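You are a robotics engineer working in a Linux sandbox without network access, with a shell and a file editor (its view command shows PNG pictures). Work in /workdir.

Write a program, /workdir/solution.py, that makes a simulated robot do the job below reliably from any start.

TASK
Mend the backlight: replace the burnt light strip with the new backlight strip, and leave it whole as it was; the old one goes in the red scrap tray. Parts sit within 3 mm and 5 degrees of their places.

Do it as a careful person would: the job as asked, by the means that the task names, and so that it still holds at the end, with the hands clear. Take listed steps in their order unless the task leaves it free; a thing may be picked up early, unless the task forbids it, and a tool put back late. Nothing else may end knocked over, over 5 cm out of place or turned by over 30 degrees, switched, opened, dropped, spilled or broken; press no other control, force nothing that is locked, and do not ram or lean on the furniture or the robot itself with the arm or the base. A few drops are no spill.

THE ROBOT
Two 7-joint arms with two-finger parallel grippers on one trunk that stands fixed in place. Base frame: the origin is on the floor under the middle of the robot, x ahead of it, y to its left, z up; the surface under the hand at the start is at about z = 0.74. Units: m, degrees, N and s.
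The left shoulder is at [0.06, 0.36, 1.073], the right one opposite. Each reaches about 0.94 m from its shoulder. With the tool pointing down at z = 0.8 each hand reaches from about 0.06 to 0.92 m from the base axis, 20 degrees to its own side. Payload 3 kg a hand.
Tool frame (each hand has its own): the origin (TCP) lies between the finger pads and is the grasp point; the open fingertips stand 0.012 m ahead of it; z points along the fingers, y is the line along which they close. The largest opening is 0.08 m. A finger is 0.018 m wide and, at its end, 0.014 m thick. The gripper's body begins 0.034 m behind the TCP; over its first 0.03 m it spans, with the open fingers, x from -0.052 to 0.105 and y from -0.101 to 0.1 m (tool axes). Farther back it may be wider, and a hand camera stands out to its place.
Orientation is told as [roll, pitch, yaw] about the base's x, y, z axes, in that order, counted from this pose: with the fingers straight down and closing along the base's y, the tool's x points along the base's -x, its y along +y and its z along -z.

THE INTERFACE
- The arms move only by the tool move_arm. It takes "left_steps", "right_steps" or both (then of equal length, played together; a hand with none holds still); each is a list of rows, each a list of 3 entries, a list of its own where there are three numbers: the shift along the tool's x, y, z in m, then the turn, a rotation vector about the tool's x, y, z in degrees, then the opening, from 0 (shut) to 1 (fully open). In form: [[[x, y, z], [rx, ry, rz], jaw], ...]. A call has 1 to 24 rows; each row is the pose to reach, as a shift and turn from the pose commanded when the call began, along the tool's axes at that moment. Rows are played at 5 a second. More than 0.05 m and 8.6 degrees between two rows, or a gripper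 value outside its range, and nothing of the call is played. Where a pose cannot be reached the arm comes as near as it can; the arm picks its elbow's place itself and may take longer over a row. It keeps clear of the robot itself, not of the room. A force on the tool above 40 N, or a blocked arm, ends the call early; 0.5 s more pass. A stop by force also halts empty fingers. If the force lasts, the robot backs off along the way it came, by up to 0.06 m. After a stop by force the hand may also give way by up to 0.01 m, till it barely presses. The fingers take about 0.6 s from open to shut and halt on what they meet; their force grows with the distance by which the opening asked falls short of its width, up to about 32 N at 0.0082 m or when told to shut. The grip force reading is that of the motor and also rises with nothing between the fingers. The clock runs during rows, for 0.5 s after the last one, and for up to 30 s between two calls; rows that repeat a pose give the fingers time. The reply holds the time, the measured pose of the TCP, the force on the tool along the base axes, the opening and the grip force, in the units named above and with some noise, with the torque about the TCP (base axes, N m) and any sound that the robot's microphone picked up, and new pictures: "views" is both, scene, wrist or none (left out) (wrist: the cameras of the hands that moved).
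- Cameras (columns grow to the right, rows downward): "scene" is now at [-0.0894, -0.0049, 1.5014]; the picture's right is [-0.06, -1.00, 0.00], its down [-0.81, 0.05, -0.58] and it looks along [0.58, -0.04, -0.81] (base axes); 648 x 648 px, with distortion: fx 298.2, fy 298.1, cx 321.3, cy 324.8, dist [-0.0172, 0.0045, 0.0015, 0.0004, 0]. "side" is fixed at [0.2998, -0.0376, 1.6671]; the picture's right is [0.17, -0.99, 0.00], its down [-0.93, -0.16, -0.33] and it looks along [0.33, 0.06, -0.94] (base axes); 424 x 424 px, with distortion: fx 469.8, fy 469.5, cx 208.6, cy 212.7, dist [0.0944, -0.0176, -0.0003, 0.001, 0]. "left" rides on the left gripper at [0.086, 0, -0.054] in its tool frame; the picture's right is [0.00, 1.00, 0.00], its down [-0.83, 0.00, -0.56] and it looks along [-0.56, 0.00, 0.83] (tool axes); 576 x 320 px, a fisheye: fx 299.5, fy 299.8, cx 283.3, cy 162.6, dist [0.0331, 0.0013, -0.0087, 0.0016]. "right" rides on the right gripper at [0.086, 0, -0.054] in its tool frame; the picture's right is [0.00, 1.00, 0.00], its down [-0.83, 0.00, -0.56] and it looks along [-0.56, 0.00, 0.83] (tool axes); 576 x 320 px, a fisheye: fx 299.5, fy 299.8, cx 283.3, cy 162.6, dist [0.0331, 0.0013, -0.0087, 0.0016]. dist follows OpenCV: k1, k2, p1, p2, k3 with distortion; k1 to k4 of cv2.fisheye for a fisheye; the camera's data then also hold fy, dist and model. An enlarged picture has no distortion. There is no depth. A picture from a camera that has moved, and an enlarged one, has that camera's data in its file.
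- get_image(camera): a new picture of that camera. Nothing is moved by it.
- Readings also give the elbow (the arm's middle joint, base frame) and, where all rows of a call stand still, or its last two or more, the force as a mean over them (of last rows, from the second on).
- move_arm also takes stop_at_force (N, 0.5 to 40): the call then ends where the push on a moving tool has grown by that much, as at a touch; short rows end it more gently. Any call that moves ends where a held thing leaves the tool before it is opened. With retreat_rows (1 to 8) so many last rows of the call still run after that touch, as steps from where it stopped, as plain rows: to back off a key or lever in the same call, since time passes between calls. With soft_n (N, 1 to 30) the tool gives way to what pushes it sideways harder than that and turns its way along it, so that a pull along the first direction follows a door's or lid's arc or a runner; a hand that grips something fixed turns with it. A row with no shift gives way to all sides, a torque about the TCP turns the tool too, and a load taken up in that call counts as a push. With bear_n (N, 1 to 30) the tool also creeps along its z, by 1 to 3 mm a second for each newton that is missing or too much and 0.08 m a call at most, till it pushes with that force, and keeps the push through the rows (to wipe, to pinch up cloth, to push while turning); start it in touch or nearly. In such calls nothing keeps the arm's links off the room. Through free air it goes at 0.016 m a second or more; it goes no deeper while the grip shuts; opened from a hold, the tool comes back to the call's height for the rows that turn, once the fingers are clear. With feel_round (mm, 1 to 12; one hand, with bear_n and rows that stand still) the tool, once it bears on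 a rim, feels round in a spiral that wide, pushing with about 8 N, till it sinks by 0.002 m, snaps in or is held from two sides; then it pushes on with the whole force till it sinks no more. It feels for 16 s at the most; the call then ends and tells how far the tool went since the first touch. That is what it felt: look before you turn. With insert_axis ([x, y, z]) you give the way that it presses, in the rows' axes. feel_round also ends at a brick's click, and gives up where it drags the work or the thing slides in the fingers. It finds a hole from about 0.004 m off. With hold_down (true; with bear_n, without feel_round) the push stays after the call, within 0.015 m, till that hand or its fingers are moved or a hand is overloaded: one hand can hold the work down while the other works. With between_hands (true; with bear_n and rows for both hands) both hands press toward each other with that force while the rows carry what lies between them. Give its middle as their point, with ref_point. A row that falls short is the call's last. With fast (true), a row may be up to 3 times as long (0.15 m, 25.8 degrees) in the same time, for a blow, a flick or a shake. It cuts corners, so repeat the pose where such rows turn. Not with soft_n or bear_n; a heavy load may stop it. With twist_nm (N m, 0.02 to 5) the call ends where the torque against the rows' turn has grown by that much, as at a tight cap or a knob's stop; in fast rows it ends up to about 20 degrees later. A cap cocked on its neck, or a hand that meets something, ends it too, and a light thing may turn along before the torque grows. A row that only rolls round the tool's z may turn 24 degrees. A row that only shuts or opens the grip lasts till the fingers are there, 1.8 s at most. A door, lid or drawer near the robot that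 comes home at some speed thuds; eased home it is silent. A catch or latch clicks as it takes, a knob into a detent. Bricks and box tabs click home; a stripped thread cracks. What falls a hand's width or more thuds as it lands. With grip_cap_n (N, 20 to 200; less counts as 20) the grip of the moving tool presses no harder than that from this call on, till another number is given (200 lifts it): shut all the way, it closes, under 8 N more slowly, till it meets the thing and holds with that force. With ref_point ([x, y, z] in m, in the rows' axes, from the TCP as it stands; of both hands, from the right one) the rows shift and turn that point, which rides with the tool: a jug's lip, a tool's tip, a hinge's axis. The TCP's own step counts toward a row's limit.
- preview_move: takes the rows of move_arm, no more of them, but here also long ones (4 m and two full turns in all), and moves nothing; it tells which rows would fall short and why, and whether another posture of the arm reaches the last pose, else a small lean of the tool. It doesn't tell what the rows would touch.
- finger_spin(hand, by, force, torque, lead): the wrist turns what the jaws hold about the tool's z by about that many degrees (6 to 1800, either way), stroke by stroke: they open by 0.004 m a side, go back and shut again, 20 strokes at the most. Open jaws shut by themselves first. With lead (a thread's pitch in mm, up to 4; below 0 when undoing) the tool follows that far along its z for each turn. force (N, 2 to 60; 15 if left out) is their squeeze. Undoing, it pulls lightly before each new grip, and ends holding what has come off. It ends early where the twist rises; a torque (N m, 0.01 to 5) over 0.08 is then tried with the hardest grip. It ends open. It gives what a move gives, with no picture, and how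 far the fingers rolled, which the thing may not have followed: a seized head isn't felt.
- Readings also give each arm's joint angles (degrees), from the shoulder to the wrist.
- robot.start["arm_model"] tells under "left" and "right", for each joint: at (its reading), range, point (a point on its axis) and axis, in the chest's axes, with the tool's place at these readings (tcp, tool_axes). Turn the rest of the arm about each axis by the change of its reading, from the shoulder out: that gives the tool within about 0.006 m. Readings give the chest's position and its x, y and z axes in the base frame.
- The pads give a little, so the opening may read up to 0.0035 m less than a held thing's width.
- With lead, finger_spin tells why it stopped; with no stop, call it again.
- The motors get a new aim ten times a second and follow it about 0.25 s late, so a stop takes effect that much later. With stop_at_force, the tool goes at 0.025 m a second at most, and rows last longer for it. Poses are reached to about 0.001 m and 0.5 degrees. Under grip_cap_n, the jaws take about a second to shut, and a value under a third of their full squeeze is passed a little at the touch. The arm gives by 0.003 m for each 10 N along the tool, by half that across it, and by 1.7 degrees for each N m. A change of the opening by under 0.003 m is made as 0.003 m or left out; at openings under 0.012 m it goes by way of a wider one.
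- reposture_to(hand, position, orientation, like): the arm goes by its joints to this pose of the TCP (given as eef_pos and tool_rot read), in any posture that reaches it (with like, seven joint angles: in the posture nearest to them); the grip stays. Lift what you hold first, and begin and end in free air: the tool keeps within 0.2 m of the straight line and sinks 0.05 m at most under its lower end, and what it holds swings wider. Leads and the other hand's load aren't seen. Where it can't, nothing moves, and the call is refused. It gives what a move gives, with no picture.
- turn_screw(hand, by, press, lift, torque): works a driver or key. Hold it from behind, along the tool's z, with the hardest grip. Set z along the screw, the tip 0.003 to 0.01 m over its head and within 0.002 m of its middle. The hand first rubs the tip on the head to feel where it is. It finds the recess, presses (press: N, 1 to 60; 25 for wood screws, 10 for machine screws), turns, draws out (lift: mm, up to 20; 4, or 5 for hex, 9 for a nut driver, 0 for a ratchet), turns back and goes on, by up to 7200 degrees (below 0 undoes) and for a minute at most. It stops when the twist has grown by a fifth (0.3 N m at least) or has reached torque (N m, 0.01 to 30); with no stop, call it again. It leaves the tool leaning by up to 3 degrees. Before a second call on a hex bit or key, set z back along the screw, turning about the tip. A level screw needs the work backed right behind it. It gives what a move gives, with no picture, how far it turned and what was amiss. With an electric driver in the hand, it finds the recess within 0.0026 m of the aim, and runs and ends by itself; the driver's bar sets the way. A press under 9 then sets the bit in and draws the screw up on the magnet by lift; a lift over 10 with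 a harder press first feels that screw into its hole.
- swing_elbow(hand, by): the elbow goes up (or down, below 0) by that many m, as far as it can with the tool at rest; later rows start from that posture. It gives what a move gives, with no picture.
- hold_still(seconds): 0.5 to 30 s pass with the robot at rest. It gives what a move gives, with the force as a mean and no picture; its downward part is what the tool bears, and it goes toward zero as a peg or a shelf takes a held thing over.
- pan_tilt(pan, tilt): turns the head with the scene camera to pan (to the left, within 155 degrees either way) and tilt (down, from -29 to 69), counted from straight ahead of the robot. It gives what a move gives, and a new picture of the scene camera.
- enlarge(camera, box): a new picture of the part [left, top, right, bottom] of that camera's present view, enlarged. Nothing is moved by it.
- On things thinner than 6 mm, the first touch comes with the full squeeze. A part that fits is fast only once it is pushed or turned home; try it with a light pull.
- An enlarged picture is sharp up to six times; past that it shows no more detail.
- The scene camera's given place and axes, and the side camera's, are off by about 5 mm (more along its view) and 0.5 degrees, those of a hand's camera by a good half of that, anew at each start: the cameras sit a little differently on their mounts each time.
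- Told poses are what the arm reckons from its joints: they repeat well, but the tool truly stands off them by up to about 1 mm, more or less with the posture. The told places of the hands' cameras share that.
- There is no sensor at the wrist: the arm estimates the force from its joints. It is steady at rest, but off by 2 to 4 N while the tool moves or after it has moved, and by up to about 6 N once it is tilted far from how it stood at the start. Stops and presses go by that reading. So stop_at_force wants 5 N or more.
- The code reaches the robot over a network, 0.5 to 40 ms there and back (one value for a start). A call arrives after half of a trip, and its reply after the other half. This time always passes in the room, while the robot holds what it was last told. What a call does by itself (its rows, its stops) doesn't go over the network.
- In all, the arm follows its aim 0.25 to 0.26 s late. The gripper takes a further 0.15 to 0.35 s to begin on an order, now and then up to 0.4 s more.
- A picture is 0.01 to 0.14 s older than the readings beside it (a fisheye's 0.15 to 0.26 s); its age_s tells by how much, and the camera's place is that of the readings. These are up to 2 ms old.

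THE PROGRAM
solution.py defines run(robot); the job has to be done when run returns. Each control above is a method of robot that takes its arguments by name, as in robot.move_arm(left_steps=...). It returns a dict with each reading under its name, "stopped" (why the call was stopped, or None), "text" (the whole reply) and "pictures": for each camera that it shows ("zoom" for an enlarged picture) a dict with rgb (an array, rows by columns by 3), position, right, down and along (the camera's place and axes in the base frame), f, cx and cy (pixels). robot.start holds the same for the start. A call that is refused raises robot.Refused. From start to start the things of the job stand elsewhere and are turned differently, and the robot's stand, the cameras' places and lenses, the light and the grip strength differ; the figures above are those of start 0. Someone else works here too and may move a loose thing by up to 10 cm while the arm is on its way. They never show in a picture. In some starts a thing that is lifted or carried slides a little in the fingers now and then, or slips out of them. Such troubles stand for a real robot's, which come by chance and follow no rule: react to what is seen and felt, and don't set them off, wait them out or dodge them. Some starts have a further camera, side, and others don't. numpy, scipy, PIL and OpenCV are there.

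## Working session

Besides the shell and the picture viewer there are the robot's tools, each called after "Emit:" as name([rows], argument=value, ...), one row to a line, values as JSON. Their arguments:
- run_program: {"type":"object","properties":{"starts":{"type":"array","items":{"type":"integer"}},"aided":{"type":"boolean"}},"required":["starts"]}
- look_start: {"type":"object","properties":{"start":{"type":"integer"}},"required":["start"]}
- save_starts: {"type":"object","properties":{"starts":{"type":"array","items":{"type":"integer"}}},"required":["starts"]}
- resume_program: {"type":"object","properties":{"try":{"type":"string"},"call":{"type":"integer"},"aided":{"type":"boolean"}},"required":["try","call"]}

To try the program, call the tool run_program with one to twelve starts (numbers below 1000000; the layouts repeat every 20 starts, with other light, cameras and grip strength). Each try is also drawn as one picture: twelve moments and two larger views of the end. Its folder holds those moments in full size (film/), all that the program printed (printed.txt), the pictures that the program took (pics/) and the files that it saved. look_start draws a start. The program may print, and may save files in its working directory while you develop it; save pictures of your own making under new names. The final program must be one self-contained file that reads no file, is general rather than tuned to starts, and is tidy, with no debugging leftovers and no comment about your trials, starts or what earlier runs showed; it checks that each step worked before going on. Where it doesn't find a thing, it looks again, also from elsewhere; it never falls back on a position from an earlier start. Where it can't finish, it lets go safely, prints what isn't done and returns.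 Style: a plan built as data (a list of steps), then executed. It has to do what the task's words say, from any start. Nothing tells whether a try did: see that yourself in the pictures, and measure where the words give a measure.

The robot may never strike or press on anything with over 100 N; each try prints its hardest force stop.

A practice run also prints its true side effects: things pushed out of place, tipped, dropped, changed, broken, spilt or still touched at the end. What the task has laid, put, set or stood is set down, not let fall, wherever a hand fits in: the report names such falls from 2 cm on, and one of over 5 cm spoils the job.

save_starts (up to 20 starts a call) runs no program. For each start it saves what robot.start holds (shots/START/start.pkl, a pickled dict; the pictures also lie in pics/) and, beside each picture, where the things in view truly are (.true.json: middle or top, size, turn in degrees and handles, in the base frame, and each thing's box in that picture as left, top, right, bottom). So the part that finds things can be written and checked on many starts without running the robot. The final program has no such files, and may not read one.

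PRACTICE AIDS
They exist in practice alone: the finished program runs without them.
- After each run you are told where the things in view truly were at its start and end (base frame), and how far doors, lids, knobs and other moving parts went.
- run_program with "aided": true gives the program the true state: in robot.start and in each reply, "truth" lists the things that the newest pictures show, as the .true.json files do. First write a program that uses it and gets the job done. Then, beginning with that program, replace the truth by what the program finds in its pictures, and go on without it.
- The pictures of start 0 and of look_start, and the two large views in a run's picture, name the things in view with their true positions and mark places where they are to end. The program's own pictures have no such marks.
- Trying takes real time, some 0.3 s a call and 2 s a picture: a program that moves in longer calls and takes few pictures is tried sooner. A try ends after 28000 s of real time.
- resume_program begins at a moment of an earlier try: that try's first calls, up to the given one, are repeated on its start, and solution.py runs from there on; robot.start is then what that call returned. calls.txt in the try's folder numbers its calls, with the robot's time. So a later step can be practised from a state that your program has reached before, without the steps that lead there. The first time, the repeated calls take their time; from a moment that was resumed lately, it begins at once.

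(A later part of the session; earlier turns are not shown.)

```bash
cd /workdir && cat src/c_view.py src/d_fit.py src/e_spot.py; cat dev/z_debug.py; cat mkd.sh
```

```text
# ---------------------------------------------------------------- pictures

def camera_frame(picture, origin):
    """The pose with the axes of a picture's camera and this origin."""
    axes = Rotation.from_matrix(np.transpose([picture['right'], picture['down'], picture['along']]))
    return nudge(np.r_[origin, axes.as_rotvec()])


class View:
    """A picture and its camera, at the told pose unless a better one is known.

    fingers is what of the robot shows in the picture, as a list of (shape, pose)."""

    def __init__(self, picture, pose=None, fingers=()):
        self.rgb, self.fingers = picture['rgb'].astype(np.float32), list(fingers)
        self.pose = camera_frame(picture, picture['position']) if pose is None else pose
        self.focal = np.array([picture['f'], picture.get('fy', picture['f'])])
        self.centre = np.array([picture['cx'], picture['cy']])
        self.model, self.dist = picture.get('model'), picture.get('dist')

    @property
    def eye(self):
        return self.pose[:3, 3]

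    def project(self, points):
        """Pixels of points in the base frame; far outside the picture for what is behind the lens."""
        local = apply(inv(self.pose), points)
        flat = local[..., :2] / np.maximum(local[..., 2:], 1e-4)
        radius = np.maximum(norm(flat, axis=-1, keepdims=True), 1e-9)
        if self.model == 'fisheye':
            angle = np.arctan(radius)
            flat = flat * angle * np.polyval([*self.dist[::-1], 1], angle ** 2) / radius
        elif self.model:
            k1, k2, p1, p2, k3 = self.dist
            x, y, r2 = flat[..., :1], flat[..., 1:], np.minimum(radius ** 2, 4)
            flat = flat * np.polyval([k3, k2, k1, 1], r2) + np.concatenate(
                [2 * p1 * x * y + p2 * (r2 + 2 * x * x), p1 * (r2 + 2 * y * y) + 2 * p2 * x * y], -1)
        return np.where(local[..., 2:] > 0.005, flat * self.focal + self.centre, -1e4)

    def shows(self, pixels, margin=0):
        limit = np.array(self.rgb.shape[1::-1]) - 1 - margin
        return ((pixels >= margin) & (pixels <= limit)).all(-1)

    def sees(self, points, things):
        """Which of the points are in the picture and not hidden by things, a list of (shape, pose)."""
        seen = self.shows(self.project(points), 3)
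        for shape, pose in self.fingers + things:
            seen[seen] = ~shape.hides(apply(inv(pose), self.eye), apply(inv(pose), points[seen]))
        return seen


def sample(image, pixels):
    """The image's values at an array of rows by columns of pixel places."""
    return cv2.remap(image, pixels.astype(np.float32), None, cv2.INTER_CUBIC, borderMode=cv2.BORDER_REPLICATE)


# ---------------------------------------------------------------- fitting shapes to pictures

class Edges:
    """The edges of a group of shapes that a view shows, as points in the group's own axes.

    group and blockers are lists of (shape, pose): in the group's axes, and in the base frame."""

    def __init__(self, view, group, pose, blockers, voids=False):
        self.view = view
        rows = []
        for shape, place in group:
            eye = apply(inv(pose @ place), view.eye)
            for segments, signed in ((shape.outline(eye), 0), (shape.rims, 1), (shape.voids * voids, -1)):
                for start, end in (apply(place, segment) for segment in segments):
                    count = int(np.ceil(norm(end - start) / (6 * MM)))
                    step = (end - start) / count
                    rows += [[*(start + (k + 0.5) * step), *step, signed] for k in range(count)]
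        rows = np.array(rows)
        seen = view.sees(apply(pose, rows[:, :3]), blockers + [(shape, pose @ place) for shape, place in group])
        self.points, steps, self.signed, self.void = rows[seen, :3], rows[seen, 3:6], rows[seen, 6:] != 0, rows[seen, 6:] < 0
        self.crosswise = np.abs(steps[:, 1]) < 0.7 * norm(steps, axis=1)
        spread = np.linspace(-0.45, 0.45, 9)[:, None]
        self.runs = view.project(apply(pose, self.points[:, None] + steps[:, None] * spread))
        along = self.runs[:, -1] - self.runs[:, 0]
        self.normals = along[:, ::-1] * [1, -1] / (norm(along, axis=1, keepdims=True) + 1e-9)
        self.places = np.sum(self.runs[:, 4] * self.normals, 1)
        self.weights = np.zeros(len(self.points))

    def contrast(self, reach):
        """The picture's contrast across each edge point, from -reach to reach in half pixels."""
        offsets = np.arange(-reach - 0.5, reach + 0.6, 0.5)
        if not len(self.points):
            return np.zeros((0, len(offsets) - 2))
        pixels = self.runs[:, :, None] + offsets[:, None] * self.normals[:, None, None]
        colours = sample(self.view.rgb, pixels.reshape(-1, len(offsets), 2)).reshape(*pixels.shape[:3], 3).mean(1)
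        change = colours[:, 2:] - colours[:, :-2]
        wrong_way = self.signed & (change[..., 0] < 0)
        gain = np.maximum(1, 120 / (35 + colours[:, 1:-1].mean(2)))
        return norm(change, axis=2) * gain * ~wrong_way * self.view.shows(pixels[:, 4, 1:-1], 1)

    def match(self, reach):
        """Tie each point to the clearest edge of the picture near it, and weigh it by that edge's contrast."""
        contrast = self.contrast(reach + 0.5)
        left, mid, right = contrast[:, :-2], contrast[:, 1:-1], contrast[:, 2:]
        offsets = np.arange(-reach, reach + 0.1, 0.5)
        merit = np.where((mid > left) & (mid >= right), mid, 0) * np.exp(-(offsets / reach) ** 2)
        best = np.arange(len(mid)), merit.argmax(1)
        bend = np.minimum(left[best] - 2 * mid[best] + right[best], -1e-6)
        found = merit[best] > 0
        self.places = self.places + found * (offsets[best[1]] + 0.25 * (left[best] - right[best]) / bend)
        self.weights = found * np.clip((mid[best] - 5) / 30, 0, 1) ** 0.5
        return self

    def misses(self, pose):
        """By how many pixels the points miss their places if the group has this pose."""
        return np.sum(self.view.project(apply(pose, self.points)) * self.normals, 1) - self.places

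    def rates(self, pose):
        """How the misses change as the pose shifts and turns, one row for each of the six ways."""
        return np.array([self.misses(pose @ nudge(step)) - self.misses(pose) for step in np.eye(6) * 1e-5]) / 1e-5

    def hits(self, pose):
        """Which of the points lie on a clear edge."""
        return (self.weights > 0.4) & (np.abs(self.misses(pose)) < 1)

    def best_near(self, pose, spread):
        """The pose within twice the spread that lays most points on contrast."""
        reach = 30
        contrast = self.contrast(reach)
        merit = np.pad(np.where(self.void, -0.7, 1) * contrast / (contrast + 60), ((0, 0), (1, 1)))
        middle = frame(*self.points.mean(0)) if len(merit) else np.eye(4)
        moved = lambda step: pose @ middle @ nudge(step) @ inv(middle)
        rates = np.array([self.misses(moved(step)) / 1e-4 for step in np.eye(6) * 1e-4])
        grain = spread_of(0.4, 0.4, 1, 0.7, 0.3) * max(1, (self.view.eye[2] - pose[2, 3]) / 0.2)
        counts = np.minimum(2 * spread / grain, 16).astype(int)
        steps = np.stack(np.meshgrid(*[np.linspace(-2 * s, 2 * s, 2 * n + 1) if n else [0] for s, n in zip(spread, counts)]),
                         -1).reshape(-1, 6)
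        rows = np.arange(len(merit))
        scores = [merit[rows, np.clip(np.rint(2 * (part @ rates + reach) + 1), 0, 4 * reach + 2).astype(int)].sum(1)
                  for part in np.array_split(steps, 1 + len(steps) // 3000)]
        return moved(steps[np.argmax(np.concatenate(scores) - 0.1 * np.sum((steps / spread) ** 2, 1))])


def spread_of(x, y, z, tilt, turn, roll=None):
    """How far a pose may be off, from mm and degrees."""
    return np.array([x * MM, y * MM, z * MM, tilt * DEG, (tilt if roll is None else roll) * DEG, turn * DEG])


def fit(view, group, guess, spread, blockers):
    """The pose near the guess at which the group's edges lie on the picture's, and the share that do."""
    pose = Edges(view, group, guess, blockers, voids=True).best_near(guess, spread)
    for reach in (3, 2, 1.5):
        edges = Edges(view, group, pose, blockers).match(reach)
        rates = edges.rates(pose)
        for _ in range(6):
            misses = edges.misses(pose)
            weighted = rates * edges.weights ** 2 / (0.6 ** 2 + misses ** 2)
            pose = pose @ nudge(np.linalg.solve(weighted @ rates.T + np.diag(spread ** -2.0),
                                                gap(pose, guess) / spread ** 2 - weighted @ misses))
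    return pose, edges.hits(pose).sum() / max(len(edges.points), 6)


def ends_show(view, shape, pose, blockers):
    """Whether a fitted shape ends where it should: its sides fit just as well when it has slid along them."""
    edges = Edges(view, [(shape, np.eye(4))], pose, blockers).match(1.5)
    return 2 * edges.hits(pose)[edges.crosswise].sum() >= edges.crosswise.sum()


def calibrate(views, group, guess):
    """The true pose of a hand's camera in the axes of its supposed one, and the group's pose, from several views."""
    spread = np.r_[spread_of(3, 3, 3, 0.3, 0.3), spread_of(20, 20, 0.1, 0.05, 5)]
    poses = [fit(view, group, guess, spread_of(5, 5, 4, 0.3, 1), [])[0] for view in views]
    edges = [Edges(view, group, pose, []).match(2) for view, pose in zip(views, poses)]

    def costs(x):
        fix, pose = nudge(x[:6] * spread[:6]), guess @ nudge(x[6:] * spread[6:])
        seen_as = [view.pose @ inv(view.pose @ fix) @ pose for view in views]
        return np.concatenate([0.3 * e.weights * (e.misses(a) - e.misses(b)) for e, a, b in zip(edges, seen_as, poses)] + [x])

    x = least_squares(costs, np.zeros(12)).x * spread
    return nudge(x[:6]), guess @ nudge(x[6:])


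# ---------------------------------------------------------------- spotting shapes by their colour
# Colours are logarithms of red over green, of blue over green and of brightness, less those of the green board.

COLOURS = dict(board=(0, 0, 0), shade=(0, 0, -0.5), table=(0.15, 0.29, 0.2), grey=(0.32, 0.13, 0.1), white=(0.33, 0.11, 0.78),
               black=(0.35, 0.13, -0.6), slate=(0.33, 0.11, -0.2), tan=(0.4, -0.14, 0.63), red=(1.18, 0, -0.2),
               blue=(0.03, 0.29, 0.42))
CELL = 2 * MM


def likeness(view, names):
    """For each pixel, how surely it has one of the named colours."""
    red, green, blue = cv2.split(np.log(cv2.GaussianBlur(view.rgb, (0, 0), 0.7) + 8))
    tones = np.dstack([red - green, blue - green, (red + green + blue) / 3])
    board = (red < green - 0.15) & (blue < green) & (red + blue < 2 * green - 0.35)
    tones -= np.median(tones[board], 0) if board.mean() > 0.005 else (-0.33, -0.13, 4.6)
    distances = np.sum(((tones[:, :, None] - list(COLOURS.values())) / (0.1, 0.1, 0.3)) ** 2, 3)
    odds = np.exp(distances.min(2, keepdims=True) - distances)
    return (odds @ np.isin(list(COLOURS), names) / odds.sum(2)).astype(np.float32)


def spot(view, shape, near, things, reach=0.15):
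    """The level pose within reach of near, and at its height, where the shape shows best; and how well, from 0 to 1.

    What other things hide is left out, and so are those of its colour. Of its two ways round, it gives the nearer."""
    names, half_x, half_y, height = shape.patch
    count = int((np.hypot(half_x, half_y) + 12) * MM / CELL)
    cells = np.moveaxis(np.mgrid[-count:count + 1, -count:count + 1], 0, -1) * CELL / MM
    steps = np.arange(-reach - count * CELL, reach + count * CELL, CELL)
    places = near[:3, 3] + np.stack(np.meshgrid(steps, steps, height * MM, indexing='ij'), -1)[:, :, 0]
    alike = [(other, pose) for other, pose in things if other.patch[0][0] == names[0]]
    seen = view.sees(places, things) & view.sees(2 * places - view.eye, alike)
    signal = (sample(likeness(view, names), view.project(places)) - 0.5) * cv2.erode(seen.astype(np.uint8), np.ones((5, 5)))
    farness = np.hypot(steps[:, None], steps)
    farness = 0.4 * farness + (farness > reach)
    found = []
    for yaw in yaw_of(near) + (np.arange(-90, 90, 1.5) if half_y > half_x else np.zeros(1)):
        outside = np.max(np.abs(cells @ frame(yaw=yaw)[:2, :2]) - (half_x, half_y), -1)
        core = np.clip(0.5 - outside / 2, 0, 1)
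        border = np.clip(4.5 - outside / 2, 0, 1) - core
        scores = cv2.filter2D(signal, -1, core / core.sum() - border / border.sum(), borderType=cv2.BORDER_CONSTANT)
        best = np.unravel_index(np.argmax(scores - farness), scores.shape)
        found.append((scores[best] - farness[best], frame(*places[best][:2], near[2, 3], yaw), scores[best]))
    return max(found, key=lambda entry: entry[0])[1:]


def yellowness(view, pose, points):
    """How yellow the view is at most of these points, given in mm in the axes of a pose."""
    colours = sample(view.rgb, view.project(apply(pose, np.array([points]) * MM)))[0] + 8
    return np.median(np.log(colours[:, 0] / colours[:, 2]))


def plug_ahead(view, pose):
    """The pose of a strip, turned if need be so that the end with the tan plug lies at its +y."""
    plug = [(x, y, 10) for x in (-3, 0, 3) for y in (121, 124, 127)]
    return max((pose, pose @ frame(yaw=180)), key=lambda way: yellowness(view, way, plug))


# ======================= practice instrumentation (not part of the final program) =======================
import pickle, re, traceback, functools
def log(*a):
    with open('log.txt','a') as f: print(*a,file=f)
def sh(g): return '['+' '.join(f'{v:.1f}' for v in g[:3]*1e3)+' | '+' '.join(f'{v:.2f}' for v in g[3:]/DEG)+']'
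DBG={'n':0,'truth':[],'job':None,'seen':{},'fits':0,'spots':0}
TN={'right rim bar':'short','left rim bar':'short','near rim bar':'long','far rim bar':'long','diffuser':'diffuser','left support pin':'pin','right support pin':'pin','burnt strip':'burnt','new strip':'new back','pan':'backlight pan','tray':'red scrap'}
def true_of(name,pose):
    ts=[t for t in DBG['truth'] if TN.get(name,name) in t['name']]
    if not ts: return None
    return min(ts,key=lambda t:0 if pose is None else norm(np.array(t['centre'][:2])-pose[:2,3]))
def tr(name,pose):
    t=true_of(name,pose)
    if not t or t.get('old'): return ''
    return f"T({(t['centre'][0]-pose[0,3])*1e3:.0f},{(t['centre'][1]-pose[1,3])*1e3:.0f},{(t['foot_top_z'][0]-pose[2,3])*1e3:.0f} yaw {(t['yaw']-yaw_of(pose)+45)%90-45:.0f} tilt {t['tilt']})"
_call=Link.call
def call(self,control,**a):
    DBG['n']+=1
    try: r=_call(self,control,**a)
    except self.robot.Refused as e: log('  REFUSED',control,a.get('hand'),a.get('position'),e); raise
    if r.get('truth'):
        names={t['name'] for t in r['truth']}
        DBG['truth']=r['truth']+[dict(t,old=True) for t in (DBG['truth'] or self.robot.start.get('truth') or []) if t['name'] not in names]
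        for t in r['truth']:
            if any(k in t['name'] for k in ('pan','red scrap','leaflet','cloth')):
                v=np.array(t['centre']); o=DBG['seen'].get(t['name'])
                if o is not None and norm(v-o)>0.0065: log('  ## MOVED',t['name'],np.round((v-o)*1e3),t.get('yaw'))
                DBG['seen'][t['name']]=v
    ex=[l for l in r['text'].split('\n') if not l.startswith(('left_','right_','clock','chest','head ')) and 'joints allow' not in l and 'stops so far' not in l and 'picture' not in l]
    ex=' | '.join(ex)
    if ex and control in('move_arm','reposture_to','hold_still','swing_elbow') and ('heard' in ex or control!='hold_still' and 'as much as was asked' not in ex): log(f"  #{DBG['n']} t={r['clock']}",ex[:260])
    with open('trace.txt','a') as f:
        g=self.readings; print(DBG['n'],g['clock'],control,*[(s[0],g[s+'_eef_pos'],g[s+'_tool_rot'],g[s+'_wrist_force'],g[s+'_gripper_width']) for s in ('left','right')],ex[:400],g['left_elbow'],g['right_elbow'],file=f)
    return r
Link.call=call
def vdump(view):
    if not hasattr(view,'png'): view.png=cv2.imencode('.png',view.rgb.astype(np.uint8))[1]
    return dict(n=DBG['n'],png=view.png,told=view.pose,pose=view.pose,focal=view.focal,centre=view.centre,model=view.model,dist=view.dist,fingers=[(dict(boxes=s.boxes),p) for s,p in view.fingers],truth=DBG['truth'])
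_fit=fit
def fit(view,group,guess,spread,blockers):
    pose,s=_fit(view,group,guess,spread,blockers); DBG['last']=(gap(guess,pose),s,len(Edges(view,group,pose,blockers).points),pose); DBG['fits']+=1
    with open('fits.pkl','ab') as f: pickle.dump(dict(vdump(view),group=[(dict(s.__dict__),p) for s,p in group],guess=guess,spread=spread,blockers=[(dict(boxes=s.boxes),p) for s,p in blockers],result=pose,support=s),f)
    if group[0][0] is TRAY: log('  tray',lastfit('tray'))
    return pose,s
_spot=spot
def spot(view,shape,near,blockers,reach=0.15):
    pose,s=_spot(view,shape,near,blockers,reach)
    name=[n for n,x in (('pan',PAN),('pan',OPEN_PAN),('tray',TRAY),('strip',STRIP),('long',LONG_BAR),('short',SHORT_BAR),('pin',CAP),('diffuser',DIFFUSER)) if x is shape][0]
    with open('spots.pkl','ab') as f: pickle.dump(dict(vdump(view),shape=dict(shape.__dict__),near=near,reach=reach,blockers=[(dict(boxes=s.boxes,patch=s.patch),p) for s,p in blockers],result=pose,score=s),f)
    log(f"  spot {name} #{DBG['n']} p{DBG['spots']} s={s:.2f} {sh(gap(near,pose))} {tr(name,pose)}"); DBG['spots']+=1
    return pose,s
def wrap(name,after=None,before=None):
    f=getattr(Job,name)
    @functools.wraps(f)
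    def g(self,*a,**k):
        if before: before(self,*a)
        r=f(self,*a,**k)
        if after: after(self,r,*a)
        return r
    setattr(Job,name,g)
def lastfit(n): g,s,c,p=DBG['last']; return f"#{DBG['n']} f{DBG['fits']-1} {sh(g)} s={s:.2f}/{c} {tr(n,p)}"
wrap('fit_pan',lambda j,r,arm,*a:log('  pan',arm.side[0],lastfit('pan')))
wrap('fit_part',lambda j,r,p,*a:p.in_hand is None and log('  held' if p.in_hand is not None else '  part',lastfit(p.name),f'w={p.arm.width*1e3:.1f}'))
wrap('calibrate_camera',lambda j,r,arm:log('  fix',sh(gap(np.eye(4),arm.fix)),'pan',np.round(j.pan[:3,3],4)))
wrap('carry_out',before=lambda j,n,a,*s:log(f"== {a.__name__} {getattr(s[0],'name',getattr(s[0],'side','')) if s else ''} #{DBG['n']} t={j.link.readings['clock']}"))
wrap('let_go',before=lambda j,p,q:log(f"  let go z={(j.place_of(p)[2,3]-j.board)*1e3:.1f}"))
wrap('check_hold',lambda j,r,p:log('  hold',f"#{DBG['n']} f{DBG['fits']-2}",sh(gap(np.eye(4),p.grip@p.in_hand)),tr(p.name,j.place_of(p)),f'w={p.arm.width*1e3:.1f}','ASKEW'*bool(p.astray)))
wrap('find_burnt_strip',lambda j,r:log('  ROW',j.row))
wrap('track_down',lambda j,r,p:log('  GUESSES',p.name,[(np.round((inv(j.bench)@g)[:3,3]*1e3).astype(int).tolist(),round(yaw_of(g))) for g in r]))
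_yellow=yellowness
def yellowness(*a):
    y=_yellow(*a); log(f'    yellow {y:.2f}'); return y
_peck=Job.peck
def peck(self,part,goal):
    arm=part.arm; touch=arm.touch
    def t(*a,**k):
        r=touch(*a,**k); log('  touch',sh(gap(goal,self.place_of(part))),f'F={arm.push:.0f}'); return r
    arm.touch=t
    try: r=_peck(self,part,goal)
    finally: del arm.touch
    log('  home' if r else '  miss',sh(gap(goal,self.place_of(part))),f'F={arm.push:.0f}'); return r
Job.peck=peck
_swing=Arm.swing
def swing(self,goal):
    _swing(self,goal); DBG.setdefault('sw'+self.side,[]).append((self.pose-goal)[:3,3]*1e3)
Arm.swing=swing
_pull=Job.pull_off
def pull(self,part):
    arm=part.arm; h=self.other(arm); f0=arm.push; z0=arm.pose[2,3]; rec=[]; mv=arm.move
    def move(*a,**k):
        rec.append((round(f0-arm.push),round(h.push),round(float(arm.pose[2,3]-z0)*1e3,1))); return mv(*a,**k)
    arm.move=move
    try: _pull(self,part)
    finally: del arm.move; log('  PULL',part.name,'max',max([r[0] for r in rec]+[0]),'last',rec[-2:],'n',len(rec))
Job.pull_off=pull
_print=print
def print(*a,**k):
    if 'file' not in k: log('  TROUBLE',str(a[0]).split(': ',1)[-1],*a[1:],f"#{DBG['n']}")
    _print(*a,**k)
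_run=run
def run(robot):
    try: _run(robot); log('END',robot.hold_still(seconds=.5)['clock'],[(np.round(np.mean(DBG[k],0),2),np.round(np.std(DBG[k],0),2)) for k in ('swleft','swright')])
    except Exception: log('CRASH',traceback.format_exc()[-900:])
_td=Job.track_down
def track_down(self,part):
    try: return _td(self,part)
    finally:
        t=true_of(part.name,part.pose)
        if t: log('  TRUE',part.name,np.round(apply(inv(self.bench),[*t['centre'][:2],t['foot_top_z'][0]])*1e3).astype(int).tolist(),'h',round((t['foot_top_z'][1]-t['foot_top_z'][0])*1e3),'yaw',t['yaw'],'tilt',t['tilt'],'old'*bool(t.get('old')))
Job.track_down=track_down
wrap('drag',lambda j,r,p,q:log(f"  DRAG F={p.arm.push:.0f} to",np.round((inv(j.bench)@p.pose)[:3,3]*1e3).astype(int).tolist()))

_ends=ends_show
def ends_show(*a):
    r=_ends(*a)
    if not r: log('  TROUBLE ends do not show')
    return r
#!/bin/bash
cat /workdir/src/*.py /workdir/dev/z_debug.py "$@" > /workdir/solution.py; python -m pyflakes /workdir/solution.py 2>/dev/null; python -c "import sys; sys.path.insert(0,'/workdir'); import solution"
```

```bash
cd /workdir; python lg.py 29 17 22 | cut -c1-2500; grep -n "put_in diffuser" -A25 runs/029_start17/log.txt | cut -c1-220
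```

```text
##### runs/029_start17
 | surve  | calib r | calib l | find_  | -rrb | -lrb | -nrb | -frb <#191 40Nl> | -d | find_  <ROW 0 > | -lsp | -rsp | scrap bs | +ns t-0.2 | +rsp t0.8 | +lsp t4.0 | +d t1.3 | +frb <pan is not where it was. #469 > <pan is not where it was. #497 > <pan is not where it was. #525 > <pan is not where it was. #559 > <pan cannot be measured. #588 > <pan cannot be measured. #609 > <pan cannot be measured. #630 > <pan cannot be measured. #651 > | give_  <Not done: put in ; put in ; put in ; put in ; look backlight over #654 #654> END 870.9 
##### runs/029_start22
 | surve  | calib r | calib l | find_  | -rrb | -lrb | -nrb | -frb <#211 40Nr> | -d | find_  <ROW 0 > | -lsp | -rsp | scrap bs | +ns t0.2 | +rsp t2.4 | +lsp t3.9 | +d t1.8 | +frb <pan is not where it was. #475 > <pan cannot be measured. #504 > <pan is not where it was. #530 > <pan cannot be measured. #559 > <pan cannot be measured. #580 > <pan cannot be measured. #601 > <pan cannot be measured. #622 > <pan cannot be measured. #643 > | give_  <Not done: put in ; put in ; put in ; put in ; look backlight over #646 #646> END 855.2 
107:== put_in diffuser #425 t=584.6
108-  pan r #431 f52 [-0.1 -0.9 0.2 | -0.00 -0.00 -0.15] s=0.91/116 
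109-  part #435 f53 [-0.5 -1.0 -0.3 | -0.03 0.02 -0.26] s=0.78/138 T(1,0,0 yaw 0 tilt 0) w=24.2
110-  hold #442 f52 [0.0 -0.1 0.0 | 0.00 0.00 0.00] T(1,0,-3 yaw 0 tilt 1) w=3.6 
111-  hold #445 f52 [0.0 -0.1 0.0 | 0.00 0.00 0.00] T(0,0,-2 yaw 0 tilt 1) w=3.6 
112-  touch [1.0 0.1 1.3 | 0.10 -0.90 -0.10] F=2
113-  home [1.0 0.1 1.3 | 0.10 -0.90 -0.10] F=2
114-  let go z=28.2
115-== put_in far rim bar #451 t=617.0
116-  pan r #455 f54 [-0.5 1.7 -0.5 | 0.02 0.01 -0.05] s=0.93/85 T(0,-1,0 yaw 1 tilt 0)
117-  part #459 f55 [0.3 -1.4 -0.0 | 0.00 -0.00 -0.26] s=0.83/70 T(0,2,-0 yaw 0 tilt 0) w=23.9
118-  hold #466 f56 [-0.1 -0.4 0.1 | -0.73 -0.00 -0.07] T(0,2,-0 yaw 0 tilt 0) w=11.7 
119-  hold #469 f58 [-0.1 -0.4 0.1 | -0.42 -0.00 -0.12] T(0,2,-1 yaw 1 tilt 1) w=11.7 
120-  pan r #469 f60 [-1.1 -0.0 0.1 | 0.00 0.00 0.13] s=0.61/23 T(2,-1,-0 yaw 0 tilt 0)
121-  TROUBLE the pan is not where it was. #469
122-  hold #474 f61 [-0.1 -0.4 0.1 | -0.79 -0.00 -0.16] T(0,2,-2 yaw 0 tilt 1) w=11.7 
123-  let go z=0.0
124-  pan r #483 f63 [0.4 -0.1 -0.2 | -0.01 -0.00 0.05] s=0.71/87 T(0,-1,0 yaw 0 tilt 0)
125-  part #487 f64 [0.5 -0.8 -0.0 | 0.01 0.00 -0.24] s=0.76/70 T(-0,3,-0 yaw 0 tilt 0) w=23.7
126-  hold #494 f65 [-0.1 0.1 -0.1 | -0.95 -0.00 -0.10] T(1,3,-0 yaw 0 tilt 0) w=11.7 
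127-  hold #497 f67 [-0.1 0.1 -0.2 | -0.69 -0.00 -0.13] T(1,3,-2 yaw 1 tilt 1) w=11.7 
128-  pan r #497 f69 [-0.9 -0.0 0.1 | 0.00 0.00 0.11] s=0.62/24 T(1,-1,-0 yaw 0 tilt 0)
129-  TROUBLE the pan is not where it was. #497
130-  hold #502 f70 [-0.1 0.1 -0.1 | -1.00 -0.00 -0.18] T(1,2,-1 yaw 0 tilt 1) w=11.7 
131-  let go z=-0.3
132-  pan r #511 f72 [-0.0 0.2 -0.1 | -0.01 -0.00 -0.02] s=0.72/87 T(0,-1,0 yaw 1 tilt 0)
```

```bash
cd /workdir && sed -n 132,175p runs/029_start17/log.txt | cut -c1-200; grep -n "put_in diffuser" -A32 runs/029_start22/log.txt | cut -c1-200; python dev/fv.py 29:17 54 60 63 69
```

```text
  pan r #511 f72 [-0.0 0.2 -0.1 | -0.01 -0.00 -0.02] s=0.72/87 T(0,-1,0 yaw 1 tilt 0)
  part #515 f73 [1.8 -0.3 -0.0 | 0.01 0.00 -0.32] s=0.83/70 T(-1,3,-0 yaw 1 tilt 0) w=23.7
  hold #522 f74 [-0.1 -0.3 0.2 | -0.62 -0.00 0.03] T(1,2,-0 yaw 0 tilt 0) w=11.7 
  hold #525 f76 [-0.1 -0.3 0.1 | -0.33 -0.01 -0.15] T(1,3,-3 yaw 1 tilt 1) w=11.7 
  pan r #525 f78 [-0.9 -0.0 0.1 | 0.00 0.00 0.10] s=0.62/24 T(1,-1,-0 yaw 0 tilt 0)
  TROUBLE the pan is not where it was. #525
  hold #530 f79 [-0.1 -0.3 0.2 | -0.73 -0.00 -0.18] T(1,3,-1 yaw 0 tilt 1) w=11.7 
  let go z=0.3
  pan r #539 f81 [-0.1 -0.1 -0.1 | -0.01 -0.00 -0.00] s=0.70/86 T(0,-1,0 yaw 1 tilt 0)
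  spot pan #542 p9 s=0.56 [24.0 -1.8 0.0 | 0.00 0.00 -0.00] T(-24,1,-0 yaw 1 tilt 0)
  pan r #542 f82 [-4.2 0.3 -0.1 | 0.00 0.01 0.24] s=0.55/93 T(-20,0,-0 yaw 0 tilt 0)
  pan r #545 f83 [2.8 2.3 0.0 | -0.02 -0.01 -0.68] s=0.73/85 T(-27,-2,-0 yaw 1 tilt 0)
  part #549 f84 [1.0 -0.1 -0.0 | 0.01 0.00 -0.33] s=0.73/70 T(-1,3,-0 yaw 1 tilt 0) w=23.7
  hold #556 f85 [-0.1 -0.2 -0.1 | -1.09 -0.00 0.01] T(0,3,-0 yaw 0 tilt 0) w=11.7 
  hold #559 f87 [-0.1 -0.2 -0.1 | -0.71 -0.01 -0.12] T(0,3,-1 yaw 0 tilt 1) w=11.7 
  pan r #559 f89 [0.0 -0.0 0.0 | -0.00 0.00 -0.00] s=0.00/24 T(-27,-2,-0 yaw 1 tilt 0)
  TROUBLE the pan is not where it was. #559
  hold #564 f90 [-0.0 -0.2 -0.1 | -1.22 -0.00 -0.17] T(0,3,-2 yaw 0 tilt 1) w=11.7 
  let go z=0.0
  pan r #573 f92 [5.3 0.1 -0.2 | -0.01 -0.01 -0.11] s=0.51/53 T(-32,-2,0 yaw 1 tilt 0)
  spot pan #576 p10 s=0.56 [26.0 -1.5 0.0 | 0.00 0.00 1.50] 
  pan r #576 f93 [-10.5 -0.8 -0.2 | 0.00 0.00 -3.45] s=0.43/114 
  pan r #579 f94 [0.9 2.3 0.0 | -0.00 -0.00 -1.58] s=0.52/85 T(-54,-2,-0 yaw 1 tilt 0)
  spot pan #582 p11 s=0.57 [-4.0 0.0 0.0 | 0.00 0.00 -0.00] 
  pan r #582 f95 [0.9 2.6 -0.1 | 0.00 0.00 0.89] s=0.53/130 
  pan r #585 f96 [-7.0 1.4 0.0 | 0.00 -0.00 -0.40] s=0.54/87 T(-42,-1,-0 yaw 0 tilt 0)
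  spot pan #588 p12 s=0.57 [2.0 -0.0 0.0 | 0.00 0.00 -0.00] 
  pan r #588 f97 [-0.8 2.5 -0.0 | 0.00 0.00 1.10] s=0.47/129 
  TROUBLE the pan cannot be measured. #588
  pan r #594 f98 [-1.3 2.0 -0.0 | -0.00 -0.00 -1.51] s=0.41/85 T(-49,-2,-0 yaw 1 tilt 0)
  spot pan #597 p13 s=0.57 [-2.0 0.0 0.0 | 0.00 0.00 -0.00] 
  pan r #597 f99 [1.6 2.5 -0.0 | -0.00 0.00 1.18] s=0.50/136 
  pan r #600 f100 [-6.9 1.0 0.0 | 0.00 -0.00 -0.43] s=0.55/85 T(-42,-1,-0 yaw 0 tilt 0)
  spot pan #603 p14 s=0.56 [2.0 -0.0 0.0 | 0.00 0.00 -0.00] 
  pan r #603 f101 [-3.7 -3.7 -0.0 | -0.00 0.00 -0.53] s=0.50/136 
  pan r #606 f102 [1.3 1.9 -0.0 | -0.00 -0.00 -1.43] s=0.42/84 T(-52,-1,-0 yaw 1 tilt 0)
  spot pan #609 p15 s=0.57 [-2.0 0.0 0.0 | 0.00 0.00 -0.00] 
  pan r #609 f103 [1.6 2.5 -0.0 | 0.00 0.00 1.06] s=0.57/136 
  TROUBLE the pan cannot be measured. #609
  pan r #615 f104 [-7.0 1.3 0.0 | 0.00 -0.00 -0.40] s=0.58/85 T(-42,-1,-0 yaw 0 tilt 0)
  spot pan #618 p16 s=0.56 [0.0 0.0 0.0 | 0.00 0.00 -0.00] 
  pan r #618 f105 [1.2 2.5 -0.1 | 0.00 0.00 1.01] s=0.53/126 
  pan r #621 f106 [-7.1 1.4 0.1 | 0.00 -0.00 -0.43] s=0.55/87 T(-42,-1,-0 yaw 0 tilt 0)
  spot pan #624 p17 s=0.57 [0.0 0.0 0.0 | 0.00 0.00 -0.00] 
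108:== put_in diffuser #431 t=585.2
109-  pan r #437 f52 [-0.1 -0.5 0.1 | -0.01 -0.00 -0.27] s=0.88/118 
110-  part #441 f53 [-0.3 0.2 -0.3 | -0.08 0.06 -0.16] s=1.00/106 T(0,0,-0 yaw 0 tilt 0) w=24.2
111-  hold #448 f52 [0.0 -0.6 0.2 | 0.00 0.00 0.00] T(-0,0,-2 yaw 0 tilt 1) w=3.5 
112-  hold #451 f52 [0.0 -0.6 0.2 | 0.00 0.00 0.00] T(-0,-0,-3 yaw 0 tilt 1) w=3.5 
113-  touch [1.7 0.2 1.8 | 0.20 -0.90 -0.29] F=1
114-  home [1.7 0.2 1.8 | 0.20 -0.90 -0.29] F=1
115-  let go z=28.7
116-== put_in far rim bar #457 t=617.4
117-  pan r #461 f54 [-0.0 1.8 -0.4 | 0.03 0.02 -0.02] s=0.92/88 T(-0,-1,0 yaw 0 tilt 0)
118-  part #465 f55 [0.3 0.4 -0.0 | 0.00 0.00 -0.22] s=0.76/70 T(-1,-1,-0 yaw 0 tilt 0) w=23.8
119-  hold #472 f56 [0.1 -0.4 0.3 | -0.23 0.01 0.15] T(-1,-0,-0 yaw 0 tilt 0) w=11.7 
120-  hold #475 f58 [0.2 -0.4 0.2 | 0.00 0.01 0.08] T(-1,-0,-0 yaw 0 tilt 0) w=11.7 
121-  pan r #475 f60 [-0.8 -0.0 0.1 | 0.00 0.00 0.09] s=0.58/24 T(0,-1,-0 yaw 0 tilt 0)
122-  TROUBLE the pan is not where it was. #475
123-  hold #480 f61 [0.2 -0.4 0.2 | -0.41 0.01 0.04] T(-1,-1,0 yaw -0 tilt 0) w=11.7 
124-  let go z=-0.3
125-  pan r #489 f63 [0.4 0.0 -0.1 | -0.00 -0.00 0.06] s=0.61/89 T(-1,-1,-0 yaw 0 tilt 0)
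126-  spot pan #492 p9 s=0.58 [22.0 -1.9 0.0 | 0.00 0.00 -0.00] T(-22,1,-0 yaw 0 tilt 0)
127-  pan r #492 f64 [-3.5 0.1 0.1 | -0.01 0.00 -0.11] s=0.54/136 T(-19,1,-0 yaw 0 tilt 0)
128-  pan r #495 f65 [1.6 2.8 0.0 | -0.00 -0.00 -0.77] s=0.51/87 T(-24,-2,-0 yaw 1 tilt 0)
129-  spot pan #498 p10 s=0.63 [-4.0 -0.0 0.0 | 0.00 0.00 -0.00] T(-18,1,-0 yaw 0 tilt 0)
130-  pan r #498 f66 [-13.4 0.4 0.2 | -0.00 0.00 0.01] s=0.51/136 T(-5,1,-1 yaw 0 tilt 0)
131-  pan r #501 f67 [-3.6 2.0 0.0 | 0.00 -0.00 0.08] s=0.61/88 T(-15,-1,-0 yaw 0 tilt 0)
132-  spot pan #504 p11 s=0.61 [2.0 0.0 0.0 | 0.00 0.00 -0.00] T(-20,1,-0 yaw 0 tilt 0)
133-  pan r #504 f68 [-2.5 -0.1 0.2 | -0.01 0.00 -0.24] s=0.51/136 T(-18,1,-0 yaw 0 tilt 0)
134-  TROUBLE the pan cannot be measured. #504
135-  pan r #510 f69 [-5.9 2.0 -0.0 | -0.00 -0.00 0.11] s=0.60/88 T(-15,-1,-0 yaw 0 tilt 0)
136-  spot pan #513 p12 s=0.63 [-2.0 -0.0 0.0 | 0.00 0.00 -0.00] T(-18,1,-0 yaw 0 tilt 0)
137-  pan r #513 f70 [-2.4 -0.6 0.3 | -0.01 -0.01 -1.02] s=0.49/136 T(-16,2,-1 yaw 1 tilt 0)
138-  pan r #516 f71 [-3.7 2.0 -0.1 | -0.00 -0.00 0.10] s=0.70/77 T(-15,-1,-0 yaw 0 tilt 0)
139-  part #520 f72 [0.4 -0.2 -0.0 | 0.00 0.00 -0.37] s=0.79/70 T(-1,-1,-0 yaw 0 tilt 0) w=23.8
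140-  hold #527 f73 [0.2 0.2 -0.1 | -0.33 0.01 0.03] T(-1,-1,-0 yaw 0 tilt 0) w=11.7 
```

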